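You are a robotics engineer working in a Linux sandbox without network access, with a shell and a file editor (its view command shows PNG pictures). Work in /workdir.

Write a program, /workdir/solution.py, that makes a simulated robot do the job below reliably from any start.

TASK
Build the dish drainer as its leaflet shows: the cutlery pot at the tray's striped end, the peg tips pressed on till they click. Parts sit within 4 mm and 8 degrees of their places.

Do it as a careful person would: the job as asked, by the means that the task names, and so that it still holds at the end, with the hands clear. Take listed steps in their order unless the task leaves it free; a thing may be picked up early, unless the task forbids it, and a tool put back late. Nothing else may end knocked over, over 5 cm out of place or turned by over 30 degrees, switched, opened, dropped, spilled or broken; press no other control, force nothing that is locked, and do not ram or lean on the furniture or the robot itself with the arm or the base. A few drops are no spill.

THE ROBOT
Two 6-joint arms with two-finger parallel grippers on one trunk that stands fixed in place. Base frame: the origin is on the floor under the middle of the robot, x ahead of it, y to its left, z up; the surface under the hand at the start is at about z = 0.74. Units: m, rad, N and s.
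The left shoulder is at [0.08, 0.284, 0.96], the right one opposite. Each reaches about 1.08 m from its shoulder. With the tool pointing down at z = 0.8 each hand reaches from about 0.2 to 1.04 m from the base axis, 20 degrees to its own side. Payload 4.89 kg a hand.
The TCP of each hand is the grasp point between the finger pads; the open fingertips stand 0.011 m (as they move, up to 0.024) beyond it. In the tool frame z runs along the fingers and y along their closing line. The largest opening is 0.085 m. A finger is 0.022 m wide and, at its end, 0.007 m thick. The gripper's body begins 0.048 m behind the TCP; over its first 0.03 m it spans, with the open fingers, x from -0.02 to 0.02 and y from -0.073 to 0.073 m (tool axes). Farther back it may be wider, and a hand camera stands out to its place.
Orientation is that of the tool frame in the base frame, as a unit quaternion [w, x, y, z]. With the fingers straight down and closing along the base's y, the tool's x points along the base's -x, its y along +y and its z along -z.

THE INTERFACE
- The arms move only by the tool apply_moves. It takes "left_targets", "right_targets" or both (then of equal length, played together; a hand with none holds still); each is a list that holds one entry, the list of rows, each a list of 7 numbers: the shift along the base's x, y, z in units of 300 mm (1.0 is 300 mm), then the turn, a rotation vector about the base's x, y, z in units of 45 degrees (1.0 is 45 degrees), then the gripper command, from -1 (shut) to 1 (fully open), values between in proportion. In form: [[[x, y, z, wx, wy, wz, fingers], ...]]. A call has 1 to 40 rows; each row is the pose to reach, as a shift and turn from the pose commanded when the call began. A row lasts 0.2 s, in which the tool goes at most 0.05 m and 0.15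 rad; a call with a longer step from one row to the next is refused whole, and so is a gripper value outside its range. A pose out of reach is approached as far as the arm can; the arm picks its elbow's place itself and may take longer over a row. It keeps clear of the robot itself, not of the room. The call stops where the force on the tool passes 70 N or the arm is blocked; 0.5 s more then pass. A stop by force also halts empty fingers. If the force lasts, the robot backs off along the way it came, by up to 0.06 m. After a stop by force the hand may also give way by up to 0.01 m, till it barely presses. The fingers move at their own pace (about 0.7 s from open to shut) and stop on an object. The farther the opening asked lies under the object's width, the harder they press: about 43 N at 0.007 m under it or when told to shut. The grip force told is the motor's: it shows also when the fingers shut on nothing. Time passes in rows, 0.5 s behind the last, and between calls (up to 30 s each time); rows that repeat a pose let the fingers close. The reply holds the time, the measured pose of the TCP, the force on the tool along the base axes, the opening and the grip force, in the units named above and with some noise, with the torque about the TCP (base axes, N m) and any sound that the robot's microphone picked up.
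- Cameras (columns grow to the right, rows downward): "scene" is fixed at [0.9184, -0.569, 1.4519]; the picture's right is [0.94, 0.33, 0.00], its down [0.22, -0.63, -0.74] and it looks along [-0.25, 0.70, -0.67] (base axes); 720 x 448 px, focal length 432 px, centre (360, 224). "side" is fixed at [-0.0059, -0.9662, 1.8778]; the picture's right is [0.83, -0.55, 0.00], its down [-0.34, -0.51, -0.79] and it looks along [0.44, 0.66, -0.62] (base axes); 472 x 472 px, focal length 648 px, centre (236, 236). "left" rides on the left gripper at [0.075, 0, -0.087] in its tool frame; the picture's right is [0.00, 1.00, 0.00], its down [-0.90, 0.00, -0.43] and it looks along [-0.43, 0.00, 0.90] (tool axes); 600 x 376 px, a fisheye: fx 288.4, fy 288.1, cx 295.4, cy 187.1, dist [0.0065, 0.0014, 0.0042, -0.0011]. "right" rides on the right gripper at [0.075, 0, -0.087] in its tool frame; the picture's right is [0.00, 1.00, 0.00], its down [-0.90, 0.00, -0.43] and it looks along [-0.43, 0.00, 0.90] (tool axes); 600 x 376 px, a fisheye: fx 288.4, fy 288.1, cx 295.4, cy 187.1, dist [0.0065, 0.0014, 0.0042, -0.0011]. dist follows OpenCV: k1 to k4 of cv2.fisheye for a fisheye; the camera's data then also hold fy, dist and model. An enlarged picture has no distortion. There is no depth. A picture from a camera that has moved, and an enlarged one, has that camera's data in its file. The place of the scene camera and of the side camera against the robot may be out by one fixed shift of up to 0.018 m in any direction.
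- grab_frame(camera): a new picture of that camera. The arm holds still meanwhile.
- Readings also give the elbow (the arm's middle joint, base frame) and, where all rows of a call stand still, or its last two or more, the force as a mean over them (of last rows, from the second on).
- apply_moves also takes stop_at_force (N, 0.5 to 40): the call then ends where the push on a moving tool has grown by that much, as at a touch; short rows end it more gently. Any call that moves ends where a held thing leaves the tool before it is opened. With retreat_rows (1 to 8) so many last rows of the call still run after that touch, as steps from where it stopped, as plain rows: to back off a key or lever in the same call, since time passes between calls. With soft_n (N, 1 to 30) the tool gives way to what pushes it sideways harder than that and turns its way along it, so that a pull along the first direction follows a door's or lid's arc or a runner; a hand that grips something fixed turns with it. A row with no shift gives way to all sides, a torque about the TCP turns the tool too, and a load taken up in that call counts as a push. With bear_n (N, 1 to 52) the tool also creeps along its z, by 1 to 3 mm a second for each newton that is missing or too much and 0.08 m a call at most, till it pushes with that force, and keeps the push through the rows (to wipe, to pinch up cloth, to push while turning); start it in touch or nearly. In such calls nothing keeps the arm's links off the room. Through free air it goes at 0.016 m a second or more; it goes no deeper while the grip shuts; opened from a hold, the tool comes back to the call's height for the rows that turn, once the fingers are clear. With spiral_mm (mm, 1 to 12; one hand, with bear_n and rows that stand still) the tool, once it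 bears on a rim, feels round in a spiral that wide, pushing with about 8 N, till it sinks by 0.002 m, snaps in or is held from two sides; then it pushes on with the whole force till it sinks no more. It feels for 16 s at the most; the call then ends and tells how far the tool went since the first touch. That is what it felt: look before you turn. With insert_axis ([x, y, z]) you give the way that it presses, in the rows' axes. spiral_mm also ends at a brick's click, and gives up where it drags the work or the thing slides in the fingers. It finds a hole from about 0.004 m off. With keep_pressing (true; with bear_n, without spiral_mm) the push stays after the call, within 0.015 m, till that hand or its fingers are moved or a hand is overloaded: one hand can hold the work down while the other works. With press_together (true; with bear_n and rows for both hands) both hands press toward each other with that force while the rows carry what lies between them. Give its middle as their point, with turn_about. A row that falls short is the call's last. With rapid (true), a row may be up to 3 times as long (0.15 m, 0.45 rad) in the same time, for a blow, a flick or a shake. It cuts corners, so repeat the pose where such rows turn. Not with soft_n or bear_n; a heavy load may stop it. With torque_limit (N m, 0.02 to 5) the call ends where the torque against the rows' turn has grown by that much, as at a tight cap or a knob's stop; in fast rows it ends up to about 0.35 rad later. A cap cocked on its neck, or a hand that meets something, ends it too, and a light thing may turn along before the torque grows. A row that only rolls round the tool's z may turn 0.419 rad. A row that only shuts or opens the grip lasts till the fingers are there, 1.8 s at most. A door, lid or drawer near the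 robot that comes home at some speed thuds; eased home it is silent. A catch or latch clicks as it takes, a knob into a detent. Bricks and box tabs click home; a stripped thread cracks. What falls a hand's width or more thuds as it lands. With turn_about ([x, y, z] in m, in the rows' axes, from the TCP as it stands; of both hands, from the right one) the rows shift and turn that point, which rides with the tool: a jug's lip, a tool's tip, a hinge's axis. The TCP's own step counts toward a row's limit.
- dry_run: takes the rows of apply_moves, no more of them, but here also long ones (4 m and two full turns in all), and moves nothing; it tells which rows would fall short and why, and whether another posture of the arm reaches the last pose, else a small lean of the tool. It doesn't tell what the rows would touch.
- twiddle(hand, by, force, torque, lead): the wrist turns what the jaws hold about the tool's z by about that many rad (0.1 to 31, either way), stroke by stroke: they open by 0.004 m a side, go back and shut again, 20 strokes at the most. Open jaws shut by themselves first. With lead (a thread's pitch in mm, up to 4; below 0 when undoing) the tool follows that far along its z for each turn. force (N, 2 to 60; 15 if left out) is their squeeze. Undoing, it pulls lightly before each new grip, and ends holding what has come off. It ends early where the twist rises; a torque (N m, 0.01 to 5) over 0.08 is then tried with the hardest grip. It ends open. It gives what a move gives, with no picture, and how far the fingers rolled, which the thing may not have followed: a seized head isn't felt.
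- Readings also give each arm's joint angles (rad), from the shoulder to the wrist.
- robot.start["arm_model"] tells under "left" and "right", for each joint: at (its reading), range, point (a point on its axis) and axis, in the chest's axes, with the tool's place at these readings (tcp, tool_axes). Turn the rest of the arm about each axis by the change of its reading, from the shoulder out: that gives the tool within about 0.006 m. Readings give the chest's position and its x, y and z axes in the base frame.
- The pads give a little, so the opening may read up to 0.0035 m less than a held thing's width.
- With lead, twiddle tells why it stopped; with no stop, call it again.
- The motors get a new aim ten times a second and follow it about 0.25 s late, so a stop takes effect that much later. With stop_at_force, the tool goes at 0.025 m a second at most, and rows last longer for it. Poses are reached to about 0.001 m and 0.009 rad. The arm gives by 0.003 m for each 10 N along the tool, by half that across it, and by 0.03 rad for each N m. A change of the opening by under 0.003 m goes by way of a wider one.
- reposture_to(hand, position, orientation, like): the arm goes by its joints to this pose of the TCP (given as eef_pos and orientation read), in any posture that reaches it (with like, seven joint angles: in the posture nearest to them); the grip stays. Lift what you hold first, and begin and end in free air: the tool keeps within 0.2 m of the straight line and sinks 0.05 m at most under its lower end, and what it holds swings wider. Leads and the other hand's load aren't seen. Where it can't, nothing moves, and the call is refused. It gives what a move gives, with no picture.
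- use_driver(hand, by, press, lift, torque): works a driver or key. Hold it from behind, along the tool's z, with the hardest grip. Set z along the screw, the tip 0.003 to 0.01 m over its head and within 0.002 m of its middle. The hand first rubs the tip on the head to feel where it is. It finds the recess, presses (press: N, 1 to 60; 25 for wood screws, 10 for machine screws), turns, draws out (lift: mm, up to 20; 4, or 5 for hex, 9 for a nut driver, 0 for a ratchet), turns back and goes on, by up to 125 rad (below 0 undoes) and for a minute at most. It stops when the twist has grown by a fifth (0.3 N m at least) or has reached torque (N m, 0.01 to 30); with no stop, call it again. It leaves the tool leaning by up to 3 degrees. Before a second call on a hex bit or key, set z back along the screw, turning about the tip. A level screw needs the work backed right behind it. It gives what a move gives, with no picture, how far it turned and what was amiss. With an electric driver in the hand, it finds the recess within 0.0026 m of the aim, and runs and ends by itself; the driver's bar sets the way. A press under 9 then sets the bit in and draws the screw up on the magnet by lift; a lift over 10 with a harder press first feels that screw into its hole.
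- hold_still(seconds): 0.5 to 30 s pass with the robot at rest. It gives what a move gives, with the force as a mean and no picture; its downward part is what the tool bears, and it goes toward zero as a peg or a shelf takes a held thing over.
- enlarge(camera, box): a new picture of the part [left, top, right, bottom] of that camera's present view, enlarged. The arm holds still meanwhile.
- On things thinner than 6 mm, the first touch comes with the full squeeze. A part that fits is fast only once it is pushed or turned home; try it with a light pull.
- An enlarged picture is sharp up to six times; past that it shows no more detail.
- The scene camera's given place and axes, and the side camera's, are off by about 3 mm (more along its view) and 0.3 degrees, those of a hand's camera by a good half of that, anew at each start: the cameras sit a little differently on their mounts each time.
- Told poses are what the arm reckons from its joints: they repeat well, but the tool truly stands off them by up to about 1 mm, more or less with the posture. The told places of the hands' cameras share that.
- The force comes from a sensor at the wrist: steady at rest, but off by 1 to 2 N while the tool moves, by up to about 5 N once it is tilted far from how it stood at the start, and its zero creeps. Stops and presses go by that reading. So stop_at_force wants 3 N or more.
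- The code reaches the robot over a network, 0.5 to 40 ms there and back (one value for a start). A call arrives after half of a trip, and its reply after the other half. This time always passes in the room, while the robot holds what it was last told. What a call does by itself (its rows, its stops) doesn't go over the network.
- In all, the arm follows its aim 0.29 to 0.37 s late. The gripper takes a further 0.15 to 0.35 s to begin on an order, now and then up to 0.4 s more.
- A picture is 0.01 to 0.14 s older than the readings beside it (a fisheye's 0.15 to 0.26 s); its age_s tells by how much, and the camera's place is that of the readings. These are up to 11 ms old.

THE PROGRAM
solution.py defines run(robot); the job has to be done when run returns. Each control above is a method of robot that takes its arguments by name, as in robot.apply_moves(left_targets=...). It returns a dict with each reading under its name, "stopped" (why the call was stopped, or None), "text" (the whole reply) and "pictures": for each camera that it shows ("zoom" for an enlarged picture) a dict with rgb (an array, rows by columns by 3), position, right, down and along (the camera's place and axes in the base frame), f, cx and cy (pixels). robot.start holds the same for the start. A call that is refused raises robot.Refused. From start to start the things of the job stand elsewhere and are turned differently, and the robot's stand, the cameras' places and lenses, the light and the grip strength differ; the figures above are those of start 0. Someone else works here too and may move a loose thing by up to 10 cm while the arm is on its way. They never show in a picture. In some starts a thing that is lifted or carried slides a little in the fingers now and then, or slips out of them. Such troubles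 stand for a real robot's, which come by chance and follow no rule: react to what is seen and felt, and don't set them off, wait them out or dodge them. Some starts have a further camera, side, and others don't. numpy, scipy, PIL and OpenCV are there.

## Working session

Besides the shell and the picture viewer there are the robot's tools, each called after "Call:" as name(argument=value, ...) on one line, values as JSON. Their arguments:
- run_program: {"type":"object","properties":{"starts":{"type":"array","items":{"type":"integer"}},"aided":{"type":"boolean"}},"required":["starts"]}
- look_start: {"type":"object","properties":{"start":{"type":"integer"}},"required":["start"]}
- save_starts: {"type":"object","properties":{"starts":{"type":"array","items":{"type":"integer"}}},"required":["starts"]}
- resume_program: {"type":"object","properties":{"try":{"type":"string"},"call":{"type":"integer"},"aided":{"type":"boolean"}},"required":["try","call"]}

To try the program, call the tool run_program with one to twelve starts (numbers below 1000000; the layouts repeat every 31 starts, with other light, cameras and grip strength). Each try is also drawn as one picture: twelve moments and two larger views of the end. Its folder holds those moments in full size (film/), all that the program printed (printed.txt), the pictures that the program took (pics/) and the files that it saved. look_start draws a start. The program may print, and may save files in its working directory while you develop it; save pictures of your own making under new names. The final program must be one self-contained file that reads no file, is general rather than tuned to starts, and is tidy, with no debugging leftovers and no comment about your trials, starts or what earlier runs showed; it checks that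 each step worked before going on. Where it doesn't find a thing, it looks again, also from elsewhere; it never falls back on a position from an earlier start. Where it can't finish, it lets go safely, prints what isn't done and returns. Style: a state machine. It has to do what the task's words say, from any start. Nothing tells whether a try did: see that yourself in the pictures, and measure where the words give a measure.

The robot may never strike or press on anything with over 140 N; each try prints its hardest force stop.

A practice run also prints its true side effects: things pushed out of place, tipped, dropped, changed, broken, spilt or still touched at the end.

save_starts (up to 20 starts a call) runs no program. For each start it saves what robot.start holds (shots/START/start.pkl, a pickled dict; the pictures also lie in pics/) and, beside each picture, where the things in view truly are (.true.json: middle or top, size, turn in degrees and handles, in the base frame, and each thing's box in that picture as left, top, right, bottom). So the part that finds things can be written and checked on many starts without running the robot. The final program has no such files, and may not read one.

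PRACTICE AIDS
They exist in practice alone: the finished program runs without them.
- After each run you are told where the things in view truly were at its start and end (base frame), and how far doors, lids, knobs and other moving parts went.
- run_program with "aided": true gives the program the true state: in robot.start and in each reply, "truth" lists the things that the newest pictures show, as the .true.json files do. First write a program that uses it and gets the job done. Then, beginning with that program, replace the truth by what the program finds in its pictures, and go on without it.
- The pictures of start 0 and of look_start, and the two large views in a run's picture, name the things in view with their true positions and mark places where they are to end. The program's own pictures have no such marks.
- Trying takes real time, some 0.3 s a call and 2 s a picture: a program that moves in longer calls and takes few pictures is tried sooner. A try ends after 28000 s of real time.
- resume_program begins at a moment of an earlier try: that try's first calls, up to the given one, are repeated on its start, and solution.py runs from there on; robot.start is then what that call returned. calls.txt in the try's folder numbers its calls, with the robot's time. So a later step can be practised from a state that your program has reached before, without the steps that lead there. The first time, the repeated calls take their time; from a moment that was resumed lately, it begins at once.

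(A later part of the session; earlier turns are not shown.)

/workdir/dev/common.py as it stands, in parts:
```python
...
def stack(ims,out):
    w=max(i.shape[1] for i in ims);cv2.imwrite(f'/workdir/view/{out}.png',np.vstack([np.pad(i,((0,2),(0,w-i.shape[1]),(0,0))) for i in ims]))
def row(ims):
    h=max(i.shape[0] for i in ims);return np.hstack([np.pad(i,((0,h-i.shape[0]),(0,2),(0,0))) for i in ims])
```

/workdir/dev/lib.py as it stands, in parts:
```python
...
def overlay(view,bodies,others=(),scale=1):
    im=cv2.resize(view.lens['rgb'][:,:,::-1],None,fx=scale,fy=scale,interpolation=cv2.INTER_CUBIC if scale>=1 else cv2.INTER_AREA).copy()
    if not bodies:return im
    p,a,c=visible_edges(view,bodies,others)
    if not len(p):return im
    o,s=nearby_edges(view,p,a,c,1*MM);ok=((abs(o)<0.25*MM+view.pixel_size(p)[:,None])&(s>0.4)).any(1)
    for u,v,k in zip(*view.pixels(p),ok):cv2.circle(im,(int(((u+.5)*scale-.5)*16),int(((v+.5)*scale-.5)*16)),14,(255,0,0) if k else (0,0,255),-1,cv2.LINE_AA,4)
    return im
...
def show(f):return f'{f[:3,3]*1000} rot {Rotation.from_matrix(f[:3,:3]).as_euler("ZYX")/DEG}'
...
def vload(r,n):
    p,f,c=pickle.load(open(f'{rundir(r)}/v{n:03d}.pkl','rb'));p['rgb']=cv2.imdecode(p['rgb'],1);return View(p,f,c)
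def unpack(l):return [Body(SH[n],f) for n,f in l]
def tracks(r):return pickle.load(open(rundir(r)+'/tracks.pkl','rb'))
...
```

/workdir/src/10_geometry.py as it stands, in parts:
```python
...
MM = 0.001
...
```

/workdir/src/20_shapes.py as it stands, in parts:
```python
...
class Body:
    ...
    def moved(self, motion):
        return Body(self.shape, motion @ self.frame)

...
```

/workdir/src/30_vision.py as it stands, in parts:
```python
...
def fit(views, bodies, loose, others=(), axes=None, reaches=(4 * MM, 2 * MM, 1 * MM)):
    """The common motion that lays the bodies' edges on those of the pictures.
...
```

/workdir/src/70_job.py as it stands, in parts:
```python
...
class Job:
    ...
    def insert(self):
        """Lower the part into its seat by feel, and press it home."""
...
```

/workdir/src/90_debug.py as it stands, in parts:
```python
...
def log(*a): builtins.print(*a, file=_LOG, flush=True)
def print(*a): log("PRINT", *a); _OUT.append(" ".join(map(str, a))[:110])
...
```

Call:
run_program(starts=[1,4,5,10,12,14,15,17,20,21], aided=true)

```text
start 1: the program ran to its end; ended at 1155 s after 552 calls; force stops 0; side effects: none; picture: runs/011_start1/film.png
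truly, at the start (base frame, m): enamel drainer tray middle [0.551, 0.164, 0.747], turned 6.0 degrees; notched bearer middle [0.591, 0.47, 0.754], turned 73.0 degrees; drilled rail middle [0.623, 0.309, 0.753], turned -1.0 degrees; notched bearer middle [0.65, 0.572, 0.754], turned 67.0 degrees; drilled rail middle [0.727, 0.378, 0.753], turned -10.0 degrees; short peg middle [0.502, -0.108, 0.784], turned -90.0 degrees; short peg middle [0.502, -0.156, 0.784], turned -90.0 degrees; short peg middle [0.552, -0.108, 0.784], turned -90.0 degrees; short peg middle [0.552, -0.156, 0.784], turned -90.0 degrees; short peg middle [0.602, -0.108, 0.784], turned -90.0 degrees; short peg middle [0.602, -0.156, 0.784], turned -90.0 degrees; long peg middle [0.652, -0.108, 0.806], turned -90.0 degrees; long peg middle [0.652, -0.156, 0.806], turned -90.0 degrees; cutlery pot middle [0.816, -0.211, 0.782], turned -91.0 degrees; pot divider middle [0.707, -0.132, 0.793], turned -90.0 degrees; peg tip middle [0.638, -0.236, 0.749], turned 94.0 degrees
truly, at the end (base frame, m): enamel drainer tray middle [0.551, 0.164, 0.747], turned 6.0 degrees; notched bearer middle [0.446, 0.151, 0.758], turned 6.0 degrees; drilled rail middle [0.556, 0.113, 0.769], turned 6.0 degrees; notched bearer middle [0.655, 0.175, 0.758], turned 6.0 degrees; drilled rail middle [0.546, 0.213, 0.769], turned 7.0 degrees; short peg middle [0.527, 0.11, 0.806], turned -60.0 degrees; short peg middle [0.516, 0.209, 0.806], turned -61.0 degrees; short peg middle [0.482, 0.105, 0.806], turned -60.0 degrees; short peg middle [0.471, 0.204, 0.806], turned -60.0 degrees; short peg middle [0.437, 0.1, 0.806], turned -60.0 degrees; short peg middle [0.426, 0.2, 0.806], turned -59.0 degrees; long peg middle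 [0.602, 0.118, 0.828], turned -76.0 degrees; long peg middle [0.59, 0.218, 0.828], turned -60.0 degrees; cutlery pot middle [0.626, 0.172, 0.824], turned 6.0 degrees; pot divider middle [0.706, -0.201, 0.767], turned 89.0 degrees; peg tip middle [0.59, 0.218, 0.889], turned 139.0 degrees
FORCED rail 5
FORCED pot 8
FORCED tip 11
FORCED divider 4
confirm: the divider does not show.
No hand can get at a divider.
Not done, still to be fitted: divider.
seated 15 calls 552 2008s {'grab': 168, 'appl': 1215, 'enla': 193}

start 4: the program ran to its end; ended at 671 s after 388 calls; force stops 0; side effects: none; picture: runs/011_start4/film.png
truly, at the start (base frame, m): enamel drainer tray middle [0.652, 0.106, 0.747], turned -105.0 degrees; notched bearer middle [0.743, 0.448, 0.754], turned -64.0 degrees; drilled rail middle [0.722, 0.305, 0.753], turned 0.0 degrees; notched bearer middle [0.692, 0.57, 0.754], turned -107.0 degrees; drilled rail middle [0.568, 0.352, 0.753], turned 179.0 degrees; short peg middle [0.602, -0.108, 0.784], turned -90.0 degrees; short peg middle [0.602, -0.156, 0.784], turned -90.0 degrees; short peg middle [0.652, -0.108, 0.784], turned -90.0 degrees; short peg middle [0.652, -0.156, 0.784], turned -90.0 degrees; short peg middle [0.702, -0.108, 0.784], turned -90.0 degrees; short peg middle [0.702, -0.156, 0.784], turned -90.0 degrees; long peg middle [0.752, -0.108, 0.806], turned -90.0 degrees; long peg middle [0.752, -0.156, 0.806], turned -90.0 degrees; cutlery pot middle [0.803, -0.252, 0.782], turned -161.0 degrees; pot divider middle [0.807, -0.132, 0.793], turned -90.0 degrees; peg tip middle [0.52, -0.118, 0.749], turned 1.0 degrees
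truly, at the end (base frame, m): enamel drainer tray middle [0.555, 0.097, 0.747], turned -104.0 degrees; notched bearer middle [0.58, 0.199, 0.758], turned -104.0 degrees; drilled rail middle [0.603, 0.085, 0.769], turned -104.0 degrees; notched bearer middle [0.53, -0.005, 0.758], turned 76.0 degrees; drilled rail middle [0.506, 0.109, 0.769], turned -104.0 degrees; short peg middle [0.513, 0.138, 0.806], turned -60.0 degrees; short peg middle [0.61, 0.114, 0.806], turned -75.0 degrees; short peg middle [0.524, 0.181, 0.806], turned -60.0 degrees; short peg middle [0.621, 0.158, 0.806], turned -75.0 degrees; short peg middle [0.535, 0.226, 0.806], turned -60.0 degrees; short peg middle [0.632, 0.201, 0.806], turned -60.0 degrees; long peg middle [0.496, 0.065, 0.828], turned -74.0 degrees; long peg middle [0.592, 0.041, 0.828], turned -75.0 degrees; cutlery pot middle [0.536, 0.023, 0.824], turned -104.0 degrees; pot divider middle [0.532, 0.008, 0.837], turned -104.0 degrees; peg tip middle [0.496, 0.065, 0.889], turned 14.0 degrees
FORCED tip 4
seated 16 calls 388 1303s {'grab': 150, 'appl': 912, 'enla': 159}

start 5: the program ran to its end; ended at 627 s after 325 calls; force stops 0; side effects: none; picture: runs/011_start5/film.png
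truly, at the start (base frame, m): enamel drainer tray middle [0.863, -0.01, 0.747], turned -10.0 degrees; notched bearer middle [0.61, 0.34, 0.754], turned 78.0 degrees; drilled rail middle [0.859, 0.256, 0.753], turned -5.0 degrees; notched bearer middle [0.945, 0.494, 0.754], turned -102.0 degrees; drilled rail middle [0.635, 0.173, 0.753], turned -6.0 degrees; short peg middle [0.752, -0.158, 0.784], turned -90.0 degrees; short peg middle [0.752, -0.206, 0.784], turned -90.0 degrees; short peg middle [0.802, -0.158, 0.784], turned -90.0 degrees; short peg middle [0.802, -0.206, 0.784], turned -90.0 degrees; short peg middle [0.852, -0.158, 0.784], turned -90.0 degrees; short peg middle [0.852, -0.206, 0.784], turned -90.0 degrees; long peg middle [0.902, -0.158, 0.806], turned -90.0 degrees; long peg middle [0.902, -0.206, 0.806], turned -90.0 degrees; cutlery pot middle [0.936, -0.344, 0.782], turned -95.0 degrees; pot divider middle [0.957, -0.182, 0.793], turned -90.0 degrees; peg tip middle [0.704, -0.254, 0.749], turned 61.0 degrees
truly, at the end (base frame, m): enamel drainer tray middle [0.685, 0.02, 0.747], turned -9.0 degrees; notched bearer middle [0.582, 0.036, 0.758], turned -9.0 degrees; drilled rail middle [0.693, 0.069, 0.769], turned -9.0 degrees; notched bearer middle [0.789, 0.003, 0.758], turned 171.0 degrees; drilled rail middle [0.677, -0.03, 0.769], turned -9.0 degrees; short peg middle [0.647, -0.025, 0.806], turned -76.0 degrees; short peg middle [0.664, 0.073, 0.806], turned -61.0 degrees; short peg middle [0.603, -0.018, 0.806], turned -75.0 degrees; short peg middle [0.619, 0.081, 0.806], turned -61.0 degrees; short peg middle [0.558, -0.011, 0.806], turned -75.0 degrees; short peg middle [0.575, 0.088, 0.806], turned -60.0 degrees;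 long peg middle [0.722, -0.037, 0.828], turned -90.0 degrees; long peg middle [0.737, 0.062, 0.828], turned -61.0 degrees; cutlery pot middle [0.942, -0.013, 0.785], turned 45.0 degrees; pot divider middle [0.957, -0.182, 0.793], turned -90.0 degrees; peg tip middle [0.704, -0.254, 0.749], turned 61.0 degrees
FORCED rail 4
FORCED pot 23
No hand can get at a pot.
Not done, still to be fitted: pot, tip, tip, divid
seated 12 calls 325 1298s {'grab': 138, 'appl': 804, 'enla': 136}

start 10: the program ran to its end; ended at 1455 s after 582 calls; force stops 0; side effects: none; picture: runs/011_start10/film.png
truly, at the start (base frame, m): enamel drainer tray middle [0.884, 0.05, 0.747], turned -96.0 degrees; notched bearer middle [0.952, 0.415, 0.754], turned -90.0 degrees; drilled rail middle [0.706, 0.255, 0.753], turned -3.0 degrees; notched bearer middle [0.681, 0.491, 0.754], turned -122.0 degrees; drilled rail middle [0.868, 0.34, 0.753], turned 3.0 degrees; short peg middle [0.752, -0.158, 0.784], turned -90.0 degrees; short peg middle [0.752, -0.206, 0.784], turned -90.0 degrees; short peg middle [0.802, -0.158, 0.784], turned -90.0 degrees; short peg middle [0.802, -0.206, 0.784], turned -90.0 degrees; short peg middle [0.852, -0.158, 0.784], turned -90.0 degrees; short peg middle [0.852, -0.206, 0.784], turned -90.0 degrees; long peg middle [0.902, -0.158, 0.806], turned -90.0 degrees; long peg middle [0.902, -0.206, 0.806], turned -90.0 degrees; cutlery pot middle [0.842, -0.33, 0.782], turned -1.0 degrees; pot divider middle [0.957, -0.182, 0.793], turned -90.0 degrees; peg tip middle [0.652, -0.236, 0.749], turned -26.0 degrees
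truly, at the end (base frame, m): enamel drainer tray middle [0.625, 0.03, 0.747], turned -96.0 degrees; notched bearer middle [0.615, -0.074, 0.758], turned 84.0 degrees; drilled rail middle [0.576, 0.035, 0.769], turned -96.0 degrees; notched bearer middle [0.636, 0.135, 0.758], turned 84.0 degrees; drilled rail middle [0.675, 0.026, 0.769], turned -96.0 degrees; short peg middle [0.579, 0.065, 0.806], turned -75.0 degrees; short peg middle [0.678, 0.056, 0.806], turned -60.0 degrees; short peg middle [0.583, 0.11, 0.806], turned -75.0 degrees; short peg middle [0.682, 0.101, 0.806], turned -60.0 degrees; short peg middle [0.588, 0.155, 0.806], turned -60.0 degrees; short peg middle [0.687, 0.146, 0.806], turned -60.0 degrees; long peg middle [0.571, -0.009, 0.828], turned -76.0 degrees; long peg middle [0.671, -0.019, 0.828], turned -78.0 degrees; cutlery pot middle [0.618, -0.044, 0.824], turned -95.0 degrees; pot divider middle [0.631, -0.036, 0.869], turned -173.0 degrees; peg tip middle [0.555, 0.096, 0.753], turned -118.0 degrees
FORCED rail 10
FORCED tip 15
No hand can get at a tip.
FORCED divider 15
confirm: the divider does not show.
No hand can get at a divider.
Not done, still to be fitted: tip, divider.
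seated 14 calls 582 2684s {'grab': 173, 'appl': 1418, 'enla': 194}

start 12: the program ran to its end; ended at 757 s after 420 calls; force stops 0; side effects: none; picture: runs/011_start12/film.png
truly, at the start (base frame, m): enamel drainer tray middle [0.79, 0.079, 0.747], turned -158.0 degrees; notched bearer middle [0.678, 0.39, 0.754], turned -85.0 degrees; drilled rail middle [0.848, 0.276, 0.753], turned 6.0 degrees; notched bearer middle [0.82, 0.46, 0.754], turned -90.0 degrees; drilled rail middle [0.833, 0.342, 0.753], turned 180.0 degrees; short peg middle [0.702, -0.158, 0.784], turned -90.0 degrees; short peg middle [0.702, -0.206, 0.784], turned -90.0 degrees; short peg middle [0.752, -0.158, 0.784], turned -90.0 degrees; short peg middle [0.752, -0.206, 0.784], turned -90.0 degrees; short peg middle [0.802, -0.158, 0.784], turned -90.0 degrees; short peg middle [0.802, -0.206, 0.784], turned -90.0 degrees; long peg middle [0.852, -0.158, 0.806], turned -90.0 degrees; long peg middle [0.852, -0.206, 0.806], turned -90.0 degrees; cutlery pot middle [0.802, -0.305, 0.782], turned 130.0 degrees; pot divider middle [0.907, -0.182, 0.793], turned -90.0 degrees; peg tip middle [0.535, -0.216, 0.749], turned -55.0 degrees
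truly, at the end (base frame, m): enamel drainer tray middle [0.642, -0.013, 0.747], turned -156.0 degrees; notched bearer middle [0.739, 0.029, 0.758], turned -156.0 degrees; drilled rail middle [0.623, 0.031, 0.769], turned -156.0 degrees; notched bearer middle [0.547, -0.057, 0.758], turned -156.0 degrees; drilled rail middle [0.663, -0.06, 0.769], turned -156.0 degrees; short peg middle [0.65, 0.043, 0.806], turned -76.0 degrees; short peg middle [0.69, -0.048, 0.806], turned -74.0 degrees; short peg middle [0.691, 0.062, 0.806], turned -76.0 degrees; short peg middle [0.731, -0.029, 0.806], turned -75.0 degrees; short peg middle [0.732, 0.08, 0.806], turned -63.0 degrees; short peg middle [0.772, -0.011, 0.806], turned -75.0 degrees; long peg middle [0.582, 0.013, 0.828], turned -75.0 degrees; long peg middle [0.622, -0.078, 0.828], turned -75.0 degrees; cutlery pot middle [0.574, -0.046, 0.824], turned -156.0 degrees; pot divider middle [0.859, -0.169, 0.764], turned -104.0 degrees; peg tip middle [0.582, 0.013, 0.889], turned -55.0 degrees
draw_tray: the fingers met something at the tray.
carry: the tray is not where it should be.
FORCED tip 5
FORCED divider 6
No hand can get at a divider.
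Not done, still to be fitted: divider.
seated 15 calls 420 1528s {'grab': 179, 'appl': 1019, 'enla': 193}

start 14: the program ran to its end; ended at 498 s after 285 calls; force stops 0; side effects: none; picture: runs/011_start14/film.png
truly, at the start (base frame, m): enamel drainer tray middle [0.78, 0.035, 0.747], turned -171.0 degrees; notched bearer middle [0.852, 0.392, 0.754], turned -91.0 degrees; drilled rail middle [0.764, 0.228, 0.753], turned 6.0 degrees; notched bearer middle [0.871, 0.461, 0.754], turned 85.0 degrees; drilled rail middle [0.867, 0.323, 0.753], turned 171.0 degrees; short peg middle [0.752, -0.158, 0.784], turned -90.0 degrees; short peg middle [0.752, -0.206, 0.784], turned -90.0 degrees; short peg middle [0.802, -0.158, 0.784], turned -90.0 degrees; short peg middle [0.802, -0.206, 0.784], turned -90.0 degrees; short peg middle [0.852, -0.158, 0.784], turned -90.0 degrees; short peg middle [0.852, -0.206, 0.784], turned -90.0 degrees; long peg middle [0.902, -0.158, 0.806], turned -90.0 degrees; long peg middle [0.902, -0.206, 0.806], turned -90.0 degrees; cutlery pot middle [0.869, -0.322, 0.782], turned -73.0 degrees; pot divider middle [0.957, -0.182, 0.793], turned -90.0 degrees; peg tip middle [0.706, -0.238, 0.749], turned -173.0 degrees
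truly, at the end (base frame, m): enamel drainer tray middle [0.623, -0.025, 0.747], turned -170.0 degrees; notched bearer middle [0.513, 0.3, 0.754], turned 0.0 degrees; drilled rail middle [0.764, 0.228, 0.753], turned 6.0 degrees; notched bearer middle [0.519, -0.04, 0.759], turned 10.0 degrees; drilled rail middle [0.867, 0.323, 0.753], turned 171.0 degrees; short peg middle [0.752, -0.158, 0.784], turned -90.0 degrees; short peg middle [0.752, -0.206, 0.784], turned -90.0 degrees; short peg middle [0.802, -0.158, 0.784], turned -90.0 degrees; short peg middle [0.802, -0.206, 0.784], turned -90.0 degrees; short peg middle [0.852, -0.158, 0.784], turned -90.0 degrees; short peg middle [0.852, -0.206, 0.784], turned -90.0 degrees; long peg middle [0.902, -0.158, 0.806], turned -90.0 degrees; long peg middle [0.902, -0.206, 0.806], turned -90.0 degrees; cutlery pot middle [0.869, -0.322, 0.782], turned -73.0 degrees; pot divider middle [0.957, -0.182, 0.793], turned -90.0 degrees; peg tip middle [0.706, -0.238, 0.749], turned -173.0 degrees
check: the bearer is not where it should be.
draw_tray: the bearer is not where it should be.
insert: the bearer stopped +27 mm from its seat.
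insert: the bearer stopped +28 mm from its seat.
insert: the bearer stopped +29 mm from its seat.
insert: the bearer stopped +19 mm from its seat.
insert: the bearer stopped +21 mm from its seat.
seated 1 calls 285 1114s {'grab': 127, 'appl': 710, 'enla': 141}

start 15: the program ran to its end; ended at 734 s after 430 calls; force stops 0; side effects: none; picture: runs/011_start15/film.png
truly, at the start (base frame, m): enamel drainer tray middle [0.785, 0.051, 0.747], turned -96.0 degrees; notched bearer middle [0.557, 0.223, 0.754], turned 74.0 degrees; drilled rail middle [0.538, 0.022, 0.753], turned -135.0 degrees; notched bearer middle [0.762, 0.471, 0.754], turned -66.0 degrees; drilled rail middle [0.658, 0.359, 0.753], turned -9.0 degrees; short peg middle [0.652, -0.158, 0.784], turned -90.0 degrees; short peg middle [0.652, -0.206, 0.784], turned -90.0 degrees; short peg middle [0.702, -0.158, 0.784], turned -90.0 degrees; short peg middle [0.702, -0.206, 0.784], turned -90.0 degrees; short peg middle [0.752, -0.158, 0.784], turned -90.0 degrees; short peg middle [0.752, -0.206, 0.784], turned -90.0 degrees; long peg middle [0.802, -0.158, 0.806], turned -90.0 degrees; long peg middle [0.802, -0.206, 0.806], turned -90.0 degrees; cutlery pot middle [0.807, -0.309, 0.782], turned 73.0 degrees; pot divider middle [0.857, -0.182, 0.793], turned -90.0 degrees; peg tip middle [0.581, -0.176, 0.749], turned 57.0 degrees
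truly, at the end (base frame, m): enamel drainer tray middle [0.61, 0.03, 0.747], turned -94.0 degrees; notched bearer middle [0.618, 0.135, 0.758], turned 86.0 degrees; drilled rail middle [0.561, 0.035, 0.769], turned -94.0 degrees; notched bearer middle [0.604, -0.074, 0.758], turned -94.0 degrees; drilled rail middle [0.66, 0.027, 0.769], turned -94.0 degrees; short peg middle [0.563, 0.065, 0.806], turned -75.0 degrees; short peg middle [0.662, 0.057, 0.806], turned -75.0 degrees; short peg middle [0.566, 0.11, 0.806], turned -75.0 degrees; short peg middle [0.665, 0.102, 0.806], turned -60.0 degrees; short peg middle [0.569, 0.154, 0.806], turned -60.0 degrees; short peg middle [0.668, 0.147, 0.806], turned -60.0 degrees; long peg middle [0.559, -0.01, 0.828], turned -75.0 degrees; long peg middle [0.658, -0.017, 0.828], turned -60.0 degrees; cutlery pot middle [0.606, -0.043, 0.824], turned -94.0 degrees; pot divider middle [0.605, -0.059, 0.837], turned -94.0 degrees; peg tip middle [0.559, -0.01, 0.889], turned 72.0 degrees
FORCED bearer 3
approach: the bearer is not where it should be.
seated 16 calls 430 1464s {'grab': 199, 'appl': 989, 'enla': 176}

start 17: the program ran to its end; ended at 854 s after 453 calls; force stops 0; side effects: none; picture: runs/011_start17/film.png
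truly, at the start (base frame, m): enamel drainer tray middle [0.881, 0.032, 0.747], turned -143.0 degrees; notched bearer middle [0.749, 0.439, 0.754], turned 106.0 degrees; drilled rail middle [0.871, 0.238, 0.753], turned 0.0 degrees; notched bearer middle [0.762, 0.521, 0.754], turned 84.0 degrees; drilled rail middle [0.797, 0.328, 0.753], turned 173.0 degrees; short peg middle [0.752, -0.158, 0.784], turned -90.0 degrees; short peg middle [0.752, -0.206, 0.784], turned -90.0 degrees; short peg middle [0.802, -0.158, 0.784], turned -90.0 degrees; short peg middle [0.802, -0.206, 0.784], turned -90.0 degrees; short peg middle [0.852, -0.158, 0.784], turned -90.0 degrees; short peg middle [0.852, -0.206, 0.784], turned -90.0 degrees; long peg middle [0.902, -0.158, 0.806], turned -90.0 degrees; long peg middle [0.902, -0.206, 0.806], turned -90.0 degrees; cutlery pot middle [0.93, -0.319, 0.782], turned 1.0 degrees; pot divider middle [0.957, -0.182, 0.793], turned -90.0 degrees; peg tip middle [0.621, -0.104, 0.749], turned -58.0 degrees
truly, at the end (base frame, m): enamel drainer tray middle [0.741, 0.03, 0.747], turned -144.0 degrees; notched bearer middle [0.826, 0.092, 0.758], turned 36.0 degrees; drilled rail middle [0.771, -0.011, 0.769], turned -143.0 degrees; notched bearer middle [0.657, -0.032, 0.758], turned 36.0 degrees; drilled rail middle [0.712, 0.07, 0.769], turned -144.0 degrees; short peg middle [0.735, 0.088, 0.806], turned -74.0 degrees; short peg middle [0.795, 0.007, 0.806], turned -75.0 degrees; short peg middle [0.772, 0.114, 0.806], turned -75.0 degrees; short peg middle [0.831, 0.034, 0.806], turned -75.0 degrees; short peg middle [0.808, 0.141, 0.806], turned -75.0 degrees; short peg middle [0.867, 0.061, 0.806], turned -60.0 degrees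; long peg middle [0.676, 0.043, 0.828], turned -75.0 degrees; long peg middle [0.735, -0.037, 0.828], turned -75.0 degrees; cutlery pot middle [0.681, -0.016, 0.824], turned -143.0 degrees; pot divider middle [0.667, -0.026, 0.837], turned -144.0 degrees; peg tip middle [0.676, 0.043, 0.889], turned -43.0 degrees
FORCED bearer 15
FORCED rail 11
approach: the pot is not where it should be.
FORCED divider 3
seated 16 calls 453 1693s {'grab': 182, 'appl': 1077, 'enla': 193}

start 20: the program ran to its end; ended at 2286 s after 891 calls; force stops 0; side effects: none; picture: runs/011_start20/film.png
truly, at the start (base frame, m): enamel drainer tray middle [0.681, 0.031, 0.747], turned -169.0 degrees; notched bearer middle [0.5, 0.536, 0.754], turned -76.0 degrees; drilled rail middle [0.504, 0.273, 0.753], turned 3.0 degrees; notched bearer middle [0.695, 0.42, 0.754], turned -101.0 degrees; drilled rail middle [0.563, 0.199, 0.753], turned -177.0 degrees; short peg middle [0.552, -0.158, 0.784], turned -90.0 degrees; short peg middle [0.552, -0.206, 0.784], turned -90.0 degrees; short peg middle [0.602, -0.158, 0.784], turned -90.0 degrees; short peg middle [0.602, -0.206, 0.784], turned -90.0 degrees; short peg middle [0.652, -0.158, 0.784], turned -90.0 degrees; short peg middle [0.652, -0.206, 0.784], turned -90.0 degrees; long peg middle [0.702, -0.158, 0.806], turned -90.0 degrees; long peg middle [0.702, -0.206, 0.806], turned -90.0 degrees; cutlery pot middle [0.759, -0.303, 0.782], turned 60.0 degrees; pot divider middle [0.757, -0.182, 0.793], turned -90.0 degrees; peg tip middle [0.478, -0.252, 0.749], turned -2.0 degrees
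truly, at the end (base frame, m): enamel drainer tray middle [0.623, 0.013, 0.747], turned -169.0 degrees; notched bearer middle [0.726, 0.034, 0.758], turned -168.0 degrees; drilled rail middle [0.633, -0.035, 0.769], turned -169.0 degrees; notched bearer middle [0.521, -0.008, 0.758], turned -169.0 degrees; drilled rail middle [0.613, 0.062, 0.769], turned -168.0 degrees; short peg middle [0.642, 0.068, 0.806], turned -87.0 degrees; short peg middle [0.662, -0.029, 0.806], turned -90.0 degrees; short peg middle [0.687, 0.077, 0.806], turned -65.0 degrees; short peg middle [0.707, -0.02, 0.806], turned -91.0 degrees; short peg middle [0.649, -0.161, 0.784], turned -78.0 degrees; short peg middle [0.652, -0.206, 0.784], turned -90.0 degrees; long peg middle [0.569, 0.053, 0.828], turned -75.0 degrees; long peg middle [0.589, -0.044, 0.828], turned -67.0 degrees; cutlery pot middle [0.549, -0.002, 0.824], turned -168.0 degrees; pot divider middle [0.533, -0.005, 0.837], turned -167.0 degrees; peg tip middle [0.528, -0.029, 0.797], turned 31.0 degrees
FORCED bearer 3
FORCED pot 17
confirm: the pot does not show.
FORCED tip 13
No hand can get at a tip.
FORCED divider 19
approach: the short peg is not where it should be.
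seated 13 calls 891 4157s {'grab': 264, 'appl': 1984, 'enla': 279}

start 21: the program ran to its end; ended at 1408 s after 631 calls; force stops 0; side effects: none; picture: runs/011_start21/film.png
truly, at the start (base frame, m): enamel drainer tray middle [0.793, 0.064, 0.747], turned -82.0 degrees; notched bearer middle [0.865, 0.375, 0.754], turned 74.0 degrees; drilled rail middle [0.781, 0.273, 0.753], turned -1.0 degrees; notched bearer middle [0.555, 0.354, 0.754], turned -2.0 degrees; drilled rail middle [0.574, 0.091, 0.753], turned -87.0 degrees; short peg middle [0.652, -0.158, 0.784], turned -90.0 degrees; short peg middle [0.652, -0.206, 0.784], turned -90.0 degrees; short peg middle [0.702, -0.158, 0.784], turned -90.0 degrees; short peg middle [0.702, -0.206, 0.784], turned -90.0 degrees; short peg middle [0.752, -0.158, 0.784], turned -90.0 degrees; short peg middle [0.752, -0.206, 0.784], turned -90.0 degrees; long peg middle [0.802, -0.158, 0.806], turned -90.0 degrees; long peg middle [0.802, -0.206, 0.806], turned -90.0 degrees; cutlery pot middle [0.977, -0.349, 0.782], turned -97.0 degrees; pot divider middle [0.857, -0.182, 0.793], turned -90.0 degrees; peg tip middle [0.726, -0.337, 0.749], turned -81.0 degrees
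truly, at the end (base frame, m): enamel drainer tray middle [0.617, 0.057, 0.747], turned -81.0 degrees; notched bearer middle [0.636, -0.046, 0.758], turned 100.0 degrees; drilled rail middle [0.667, 0.066, 0.769], turned -80.0 degrees; notched bearer middle [0.6, 0.161, 0.758], turned -80.0 degrees; drilled rail middle [0.568, 0.049, 0.769], turned -80.0 degrees; short peg middle [0.564, 0.078, 0.806], turned -61.0 degrees; short peg middle [0.662, 0.095, 0.806], turned -60.0 degrees; short peg middle [0.556, 0.122, 0.806], turned -76.0 degrees; short peg middle [0.654, 0.14, 0.806], turned -60.0 degrees; short peg middle [0.754, -0.16, 0.784], turned -88.0 degrees; short peg middle [0.548, 0.167, 0.806], turned -45.0 degrees; long peg middle [0.576, 0.004, 0.828], turned -75.0 degrees; long peg middle [0.675, 0.022, 0.828], turned -60.0 degrees; cutlery pot middle [0.63, -0.017, 0.824], turned -80.0 degrees; pot divider middle [0.719, -0.128, 0.76], turned -179.0 degrees; peg tip middle [0.675, 0.022, 0.889], turned -51.0 degrees
FORCED rail 4
FORCED pot 21
FORCED divider 10
confirm: the divider does not show.
No hand can get at a divider.
approach: the short peg is not where it should be.
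confirm: the short peg does not show.
seated 14 calls 631 2413s {'grab': 191, 'appl': 1407, 'enla': 203}
```

```bash
cd /workdir && grep -vE "calibrate|^RECOVER|^RESUME" runs/011_start14/log.txt | sed -n '/^CHOOSE/,$p' | sed -E 's/ +/ /g;s/\[ /[/g;s/ \]/]/g;s/track//;s/share //;s/stopped in row ([0-9]+) \([a-z]+ hand\): the force on the tool changed.*/FORCESTOP \1/;s/; the commanded.*//;s/-0\.([] ])/0\1/g;s/\.([] ])/\1/g' | grep -vE "^ c[0-9]+ .* g0$" | cut -c1-140 | head -100
```

```text
CHOOSE 
 plan tray left cost 0.1 grip [0 -93.5 15] tilt 0 draw_tray 0.1s goal [639.9 -16 741.3] r[-171.2 0 0]
APPROACH tray
 #0 v14 tray(1) 1.00 n376 d[0.2 1 -0.5] t[0 0 -0.1] -> [780.1 34.9 740.8] r[-171.3 0 0]
DRAW_TRAY tray
 c35 t85 l n4 [765.9 127 770.5] F [1 -1.3 0.4] w4.1 g16
 c36 t92 l n8 stop_a=15 [625.6 77.1 770.4] F [1.6 1 0.4] w4.1 g17
 #1 v16 tray(1) 1.00 n375 d[0.5 0.4 -0.2] t[0 0 0.4] -> [640.3 -14.6 740.6] r[-170.9 0 0]
CHOOSE 
 plan bearer left cost 0.2 grip [0 0 19] tilt 0 carry 0.0s goal [744 2.1 744.6] r[-80.9 0 0]
APPROACH bearer
 #2 v18 bearer(1) 0.92 n292 d[0 -0.1 0.1] t[0 0 0] -> [851.4 391.5 740.4] r[-0.5 0 0]
GRASP bearer
 c46 t106 l n4 [851.9 391.7 774.5] F [0.2 -0.4 0.5] w21.9 g20
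 c47 t108 l n7 [852 391.6 803.9] F [0.1 0.1 -0.2] w21.9 g19
CARRY bearer
 c48 t113 l n21 [783.8 -18.1 899.2] F [0.4 0.2 -0.3] w21.9 g20
 #3 v19 bearer(1) 0.99 n82 d[0 0.5 0.6] t[-0.1 0 -0.2] -> [783.8 -17.7 865.6] r[-81.2 -0.2 -0.1]
 #4 v21 tray(1) 1.00 n258 d[0.4 -0.2 -0.1] t[0 0 0.1] -> [640.7 -14.7 740.5] r[-170.7 0 0]
INSERT bearer
 c52 t116 l n10 [745 1.8 793.3] F [0.5 0.1 -0.1] w21.9 g20
 c53 t118 l n8 stop_a=7 [744.4 1.6 782.2] F [0.5 0.4 -0.3] w21.9 g20
 c54 t119 l n3 stop_a=10 [743.9 1.9 778.4] F [-0.9 0.9 2] w21.9 g20
 c55 t121 l n4 bear_n=9 [744 1.8 778.3] F [-1.4 1 8.4] w21.9 g20
CHECK bearer
 #5 v23 tray(1) 0.97 n244 d[0.1 -0.1 0.2] t[0 0 0] -> [640.8 -14.8 740.6] r[-170.8 0 0]
 #6 v23 bearer(1) 0.97 n292 d[-0.3 0.4 0] t[0 0 0] -> [744.1 2.5 744.6] r[-80.7 0 0]
 OFF [-0.5 -0.2 0] r[0 0 0]
CHOOSE 
 plan bearer left cost 5.0 grip [0 0 27.5] tilt 20 carry 0.1s goal [537.1 -31.7 744.6] r[-80.8 0 0]
APPROACH bearer
 #7 v25 bearer(1) 0.97 n400 d[0.3 -0.3 0.1] t[0 0 -0.1] -> [870.4 461 740.5] r[-5.1 0 0]
GRASP bearer
 c66 t140 l n4 [870.3 457.9 776.3] F [-0.4 -0.3 6] w73.2 g20
 c67 t142 l n7 [870.5 458.1 803.4] F [0.2 0.2 -1.2] w73.2 g20
CARRY bearer
 c68 t147 l n22 [534.4 -32 809] F [-0.5 1.4 -0.5] w73.2 g19
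 c69 t148 l n3 [535.5 -31.2 807.7] F [-0.7 1.1 -0.3] w73.2 g20
 #8 v26 bearer(1) 0.99 n158 d[1.3 0.2 -2.2] t[0.2 -0.3 -0.2] -> [539.1 -30.8 772.1] r[-80.9 -0.2 0.2]
 #9 v28 tray(2) 0.81 n305 d[-0.5 0.7 0.1] t[0 0 0] -> [640.3 -14.1 740.7] r[-170.8 0 0]
INSERT bearer
 c73 t150 l n5 [533.2 -32.1 795.3] F [-0.5 1.4 -0.3] w73.2 g20
 c74 t152 l n8 stop_a=7 [533.3 -30.9 784.6] F [-0.3 1.4 -0.4] w73.2 g20
 c75 t154 l n3 stop_a=10 [533 -31.6 780.2] F [0 1.8 2.4] w73.2 g20
 c76 t155 l n4 bear_n=9 [532.9 -32 780] F [-1.6 1.4 10.7] w73.2 g20
CHECK bearer
 #10 v30 tray(2) 0.85 n192 d[23.8 3.3 -0.2] t[0 0 -0.1] -> [664.1 -10.8 740.5] r[-170.9 0 0]
 #11 v30 bearer(1) None
PRINT Setback in check: the bearer is not where it should be.
SEARCH bearer
 gone v33 bearer True 0.36 502/617
 gone v33 bearer True 0.36 502/617
 gone v33 bearer False 0.00 0/0
 find#9 v33 bearer 17 [535.8 -31 744.4] r[-81.3 -0.7 0.1] 18.0s
CONFIRM bearer
 confirm#12 v36 bearer starts 8 0.92 n502 [536.1 -30.8 744.8] r[99 -0.1 0]
CHOOSE 
 plan tray left cost 0.1 grip [0 -93.5 15] tilt 0 draw_tray 0.0s goal [644.1 -20.8 740.5] r[-170.9 0 0]
APPROACH tray
 #13 v38 tray(2) 0.90 n348 d[-0.1 -0.2 0] t[0 0 -0.1] -> [664 -11 740.5] r[-171 0 0]
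DRAW_TRAY tray
 c100 t203 l n4 [649.4 81.3 770.9] F [1 -1.1 0.4] w4.1 g17
 c101 t204 l n2 stop_a=15 [629.6 72.1 770.8] F [3.4 0.8 -0.1] w4.1 g18
 #14 v40 tray(2) 0.86 n394 d[-0.2 0.3 -0.2] t[0 0 0.3] -> [644 -19.8 740.4] r[-170.6 0 0]
 gone v39 bearer True 0.15 123/192
PRINT Setback in draw_tray: the bearer is not where it should be.
SEARCH tray
 gone v43 bearer True 0.28 493/573
 find#10 v43 bearer 16 [723.3 -6.5 744.4] r[-80.4 0.1 -0.4] 8.8s
CONFIRM tray
 confirm#15 v46 bearer starts 7 0.93 n492 [724 -6.3 744.3] r[99.5 0 0.1]
CHOOSE 
 plan bearer left cost 2.4 grip [0 0 27.5] tilt 0 carry 0.3s goal [540.4 -37 744.4] r[-80.6 0 0]
APPROACH bearer
 #16 v48 bearer(1) 0.97 n328 d[0 -0.1 0.5] t[-0.1 0 0] -> [724 -6.4 744.8] r[99.5 0 0.1]
GRASP bearer
 c126 t251 l n4 [724.5 -6.5 778.6] F [0.7 -0.1 0.2] w73.2 g20
 c127 t253 l n7 [724.1 -6.2 808.8] F [0.4 -0.5 -0.7] w73.2 g20
CARRY bearer
 c128 t256 l n13 [555.5 -7.4 807.9] F [1.2 0.2 -0.5] w73.2 g20
 #17 v49 bearer(1) 0.98 n142 d[0.3 0 -0.1] t[0.1 -0.7 -0.2] -> [556 -7.5 773.9] r[-80.9 -0.1 0.9]
 #18 v51 tray(2) 0.96 n338 d[-23.4 -4.2 0.1] t[0 0 0] -> [620.6 -24 740.5] r[-170.6 0 0]
INSERT bearer
 c132 t260 l n7 [518.2 -41.2 805.1] F [0.6 5.6 24.7] w73.2 g20
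 c133 t261 l n16 stop_a=7 [518 -41.7 805.5] F [0.4 -0.3 1.6] w72.9 g19 FORCESTOP 4
 c134 t262 l n4 bear_n=10 [518 -41.6 805.4] F [0.6 -0.8 8.8] w72.9 g20
 c135 t264 l n4 [517.6 -41 805.3] F [1.4 -1 2.7] w72.9 g20
PRINT Setback in insert: the bearer stopped +27 mm from its seat.
CARRY bearer
 c136 t266 l n9 [506.5 -25.5 837] F [0.8 -0.3 -1] w72.9 g20
 #19 v52 bearer(1) 0.97 n138 d[-0.1 0.1 1.2] t[-0.1 0.5 0] -> [506.1 -25.7 804.2] r[-80.5 -0.2 -0.9]
 #20 v54 tray(2) 0.98 n252 d[0.3 0.2 0.1] t[0 0 0.1] -> [620.9 -23.8 740.5] r[-170.5 0 0]
INSERT bearer
 c140 t268 l n6 [517.6 -41.7 805] F [-3.5 5.4 27.5] w73.2 g20
 c141 t270 l n16 stop_a=7 [518.1 -42.1 805.2] F [0.8 0.3 2.4] w72.9 g19 FORCESTOP 3
 c142 t271 l n4 bear_n=10 [518 -42.1 805.2] F [1 -0.1 9.5] w72.9 g20
 c143 t272 l n4 [517.7 -41 805.2] F [1.2 -0.9 3.3] w72.9 g19
PRINT Setback in insert: the bearer stopped +28 mm from its seat.
CARRY bearer
 c144 t275 l n8 [547.1 -56.5 806.1] F [0.6 0.2 -0.1] w72.9 g20
```

```bash
cd /workdir && export OMP_NUM_THREADS=1 && cat > /tmp/a.py <<'E'
import sys;sys.path.insert(0,'/workdir/dev')
from lib import *
r='14';T=tracks(r);ims=[]
for i in (9,10):
    t=T[i];V=[vload(r,n) for n in t[0]];B=unpack(t[1]);O=unpack(t[2])
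    f=fit(V,B,t[3],O,reaches=(2*MM,1.5*MM,1*MM));print(f.share,f.seen,show(f.motion@B[0].frame))
    ims.append([overlay(v,[b.moved(f.motion) for b in B],O,1) for v in V]+[overlay(V[1],[b.moved(t[5][0]) for b in B],O,1)])
stack([row(x) for x in ims],'a')
E
python /tmp/a.py
```

```text
0.8103175322097433 305 [640.29 -14.12 740.71] rot [-170.79   -0.     -0.  ]
0.7108764691864136 488 [640.06 -14.53 740.41] rot [-170.83   -0.     -0.  ]
```

View /workdir/view/a.png

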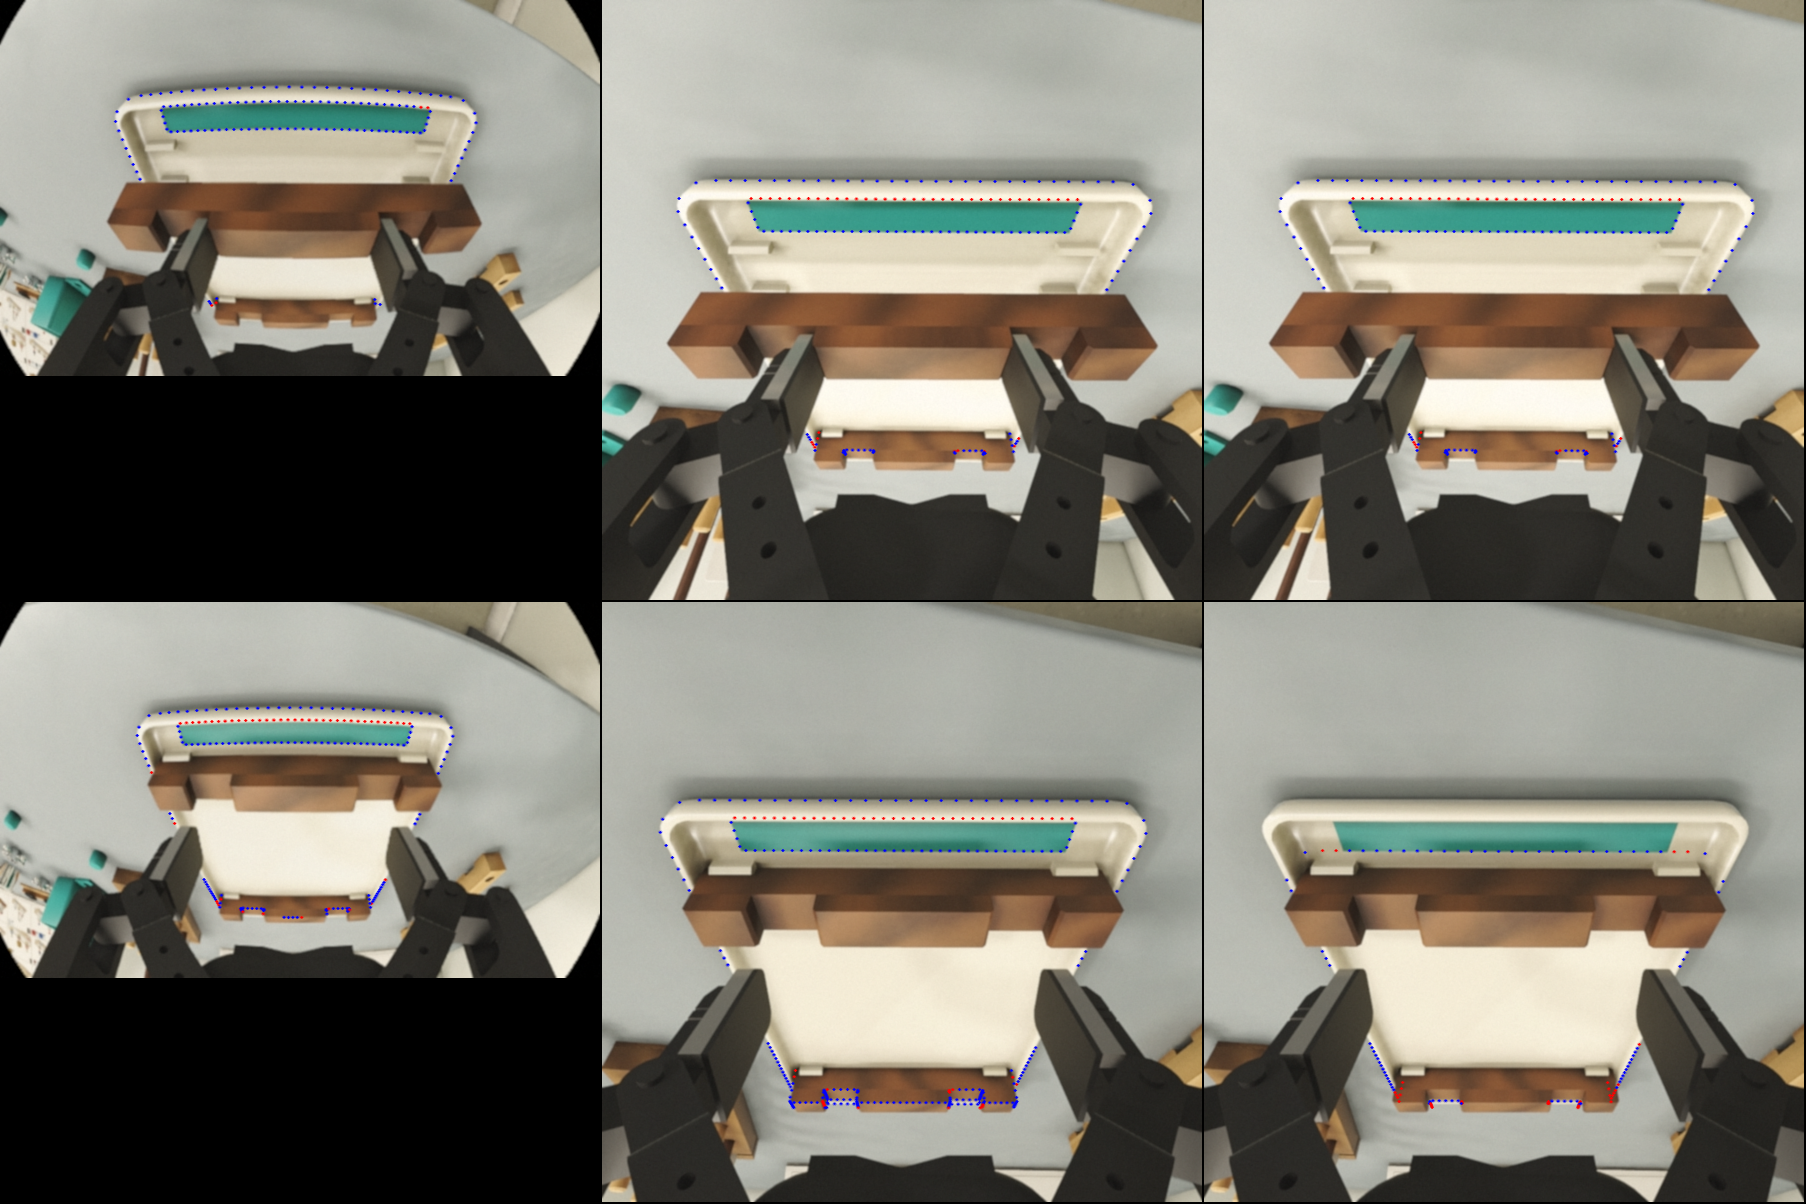

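```bash
cd /workdir && cat > dev/ev <<'E'
#!/bin/bash
# ev START from-pattern N : condensed events
d=$(ls -d /workdir/runs/*_start$1 | tail -1)
sed -n "/$2/,\$p" $d/log.txt | grep -E "PRINT|find#|confirm#|plan |locate_load#|OFF|None$" | sed -E 's/ +/ /g;s/\[ /[/g;s/ \]/]/g;s/track//;s/share //;s/PRINT (Setback in )?//;s/-0\.([] ])/0\1/g;s/([0-9])\.[0-9]?([] ])/\1\2/g;s/ goal.*//;s/confirm#/c#/;s/ starts//' | cut -c1-${W:-110} | head -${3:-20}
E
chmod +x dev/ev; for s in 1 12 21; do echo == $s; dev/ev $s "FORCED div" 13; done; echo == 17;  dev/ev 17 "FORCED div" 8; echo == 20; dev/ev 20 "FORCED div" 10; echo == 5; dev/ev 5 "FORCED pot" 6; echo == 10; dev/ev 10 "FORCED tip" 6
```

```text
== 1
FORCED divider 4
carry: the divider has slipped out of the fingers.
 find#12 v107 divider 7 [828 57 745] r[-98 -0 -23] 12.4s
 c#69 v110 divider 2 0.65 n318 [829 59 744] r[-97 -1 -23]
 c#70 v113 divider 1 0.37 n169 [638 174 787] r[4 1 0]
 c#71 v116 divider 5 0.47 n198 [844 36 769] r[-177 28 84]
confirm: the divider does not show.
 find#13 v122 divider 2 [486 -598 735] r[-91 -2 21] 42.5s
 c#72 v125 divider 1 0.32 n262 [488 -592 736] r[-84 0 23]
 c#73 v128 divider 2 0.21 n256 [707 -127 744] r[91 0 0]
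 c#74 v131 divider 1 0.42 n166 [638 173 782] r[4 0 -0]
 c#75 v134 divider 1 0.46 n411 [857 -588 739] r[-179 6 88]
confirm: the divider does not show.
== 12
FORCED divider 6
carry: the divider has slipped out of the fingers.
 find#11 v108 divider 11 [905 -181 765] r[-103 1 90] 20.4s
 c#69 v111 divider 6 0.99 n337 [906 -180 765] r[-103 -0 89]
No hand can get at a divider.
 plan short peg right cost 0 grip [0 0 68] tilt 0 carry 8.1s
 OFF [0 0 0] r[0 -0 0]
No hand can get at a divider.
 plan short peg right cost 0 grip [0 0 68] tilt 0 carry 6.7s
 OFF [0 0 0] r[0 0 -0]
No hand can get at a divider.
 plan short peg right cost 0 grip [0 0 68] tilt 0 carry 10.5s
 OFF [0 -0 0] r[-0 -0 0]
== 21
FORCED divider 10
carry: the divider has slipped out of the fingers.
 find#11 v117 divider 0 [] 10.2s
confirm: the divider does not show.
 find#12 v123 divider 0 [] 60.3s
 c#77 v126 divider 1 0.17 n170 [664 -63 740] r[-76 -0 0]
 c#78 v129 divider 1 0.29 n166 [636 -37 790] r[-80 -1 1]
confirm: the divider does not show.
 find#13 v132 divider 0 [] 15.5s
 c#79 v135 divider 1 0.12 n199 [663 -64 740] r[-78 -0 0]
 c#80 v138 divider 1 0.37 n204 [632 -32 789] r[-82 0 -0]
 c#81 v141 divider 1 0.14 n338 [848 -178 750] r[83 -2 5]
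confirm: the divider does not show.
== 17
FORCED divider 3
insert: the divider has slipped out of the fingers.
 find#12 v111 divider 0 [] 13.8s
 c#70 v114 divider 1 0.28 n137 [666 -25 739] r[-147 0 0]
 c#71 v117 divider 1 0.82 n134 [667 -27 788] r[-143 -0 0]
 plan divider right cost 0 grip [0 0 92] tilt 0 carry 0.0s
 OFF [0 0 0] r[0 0 0]
 plan short peg right cost 0 grip [0 0 68] tilt 0 carry 0.7s
== 20
FORCED divider 19
carry: the divider has slipped out of the fingers.
 find#16 v147 divider 11 [388 -28 742] r[104 -0 80] 13.3s
 c#73 v150 divider 11 0.99 n390 [388 -27 742] r[104 0 81]
No hand can get at a tip.
 plan divider right cost 3 grip [0 0 10] tilt 0 set_aside 89.1s
No hand can get at a tip.
 plan divider right cost 9 grip [0 0 10] tilt 30 carry 74.2s
 OFF [-0 0 0] r[0 0 0]
No hand can get at a tip.
== 5
FORCED pot 23
carry: the pot has slipped out of the fingers.
 find#10 v71 pot 10 [900 -7 769] r[-88 89 -83] 91.1s
 c#43 v74 pot 10 0.90 n489 [900 -7 769] r[119 89 125]
No hand can get at a pot.
 plan short peg right cost 0 grip [0 0 68] tilt 0 carry 4.6s
== 10
FORCED tip 15
carry: the tip has slipped out of the fingers.
 find#10 v78 tip 13 [553 95 744] r[-0 0 2] 3.0s
 c#50 v81 tip 2 0.98 n209 [554 95 743] r[-0 -0 0]
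 plan tip right cost 0 grip [0 0 10] tilt 0 set_aside 55.0s
 plan tip right cost 0 grip [0 0 10] tilt 0 carry 0.0s
```

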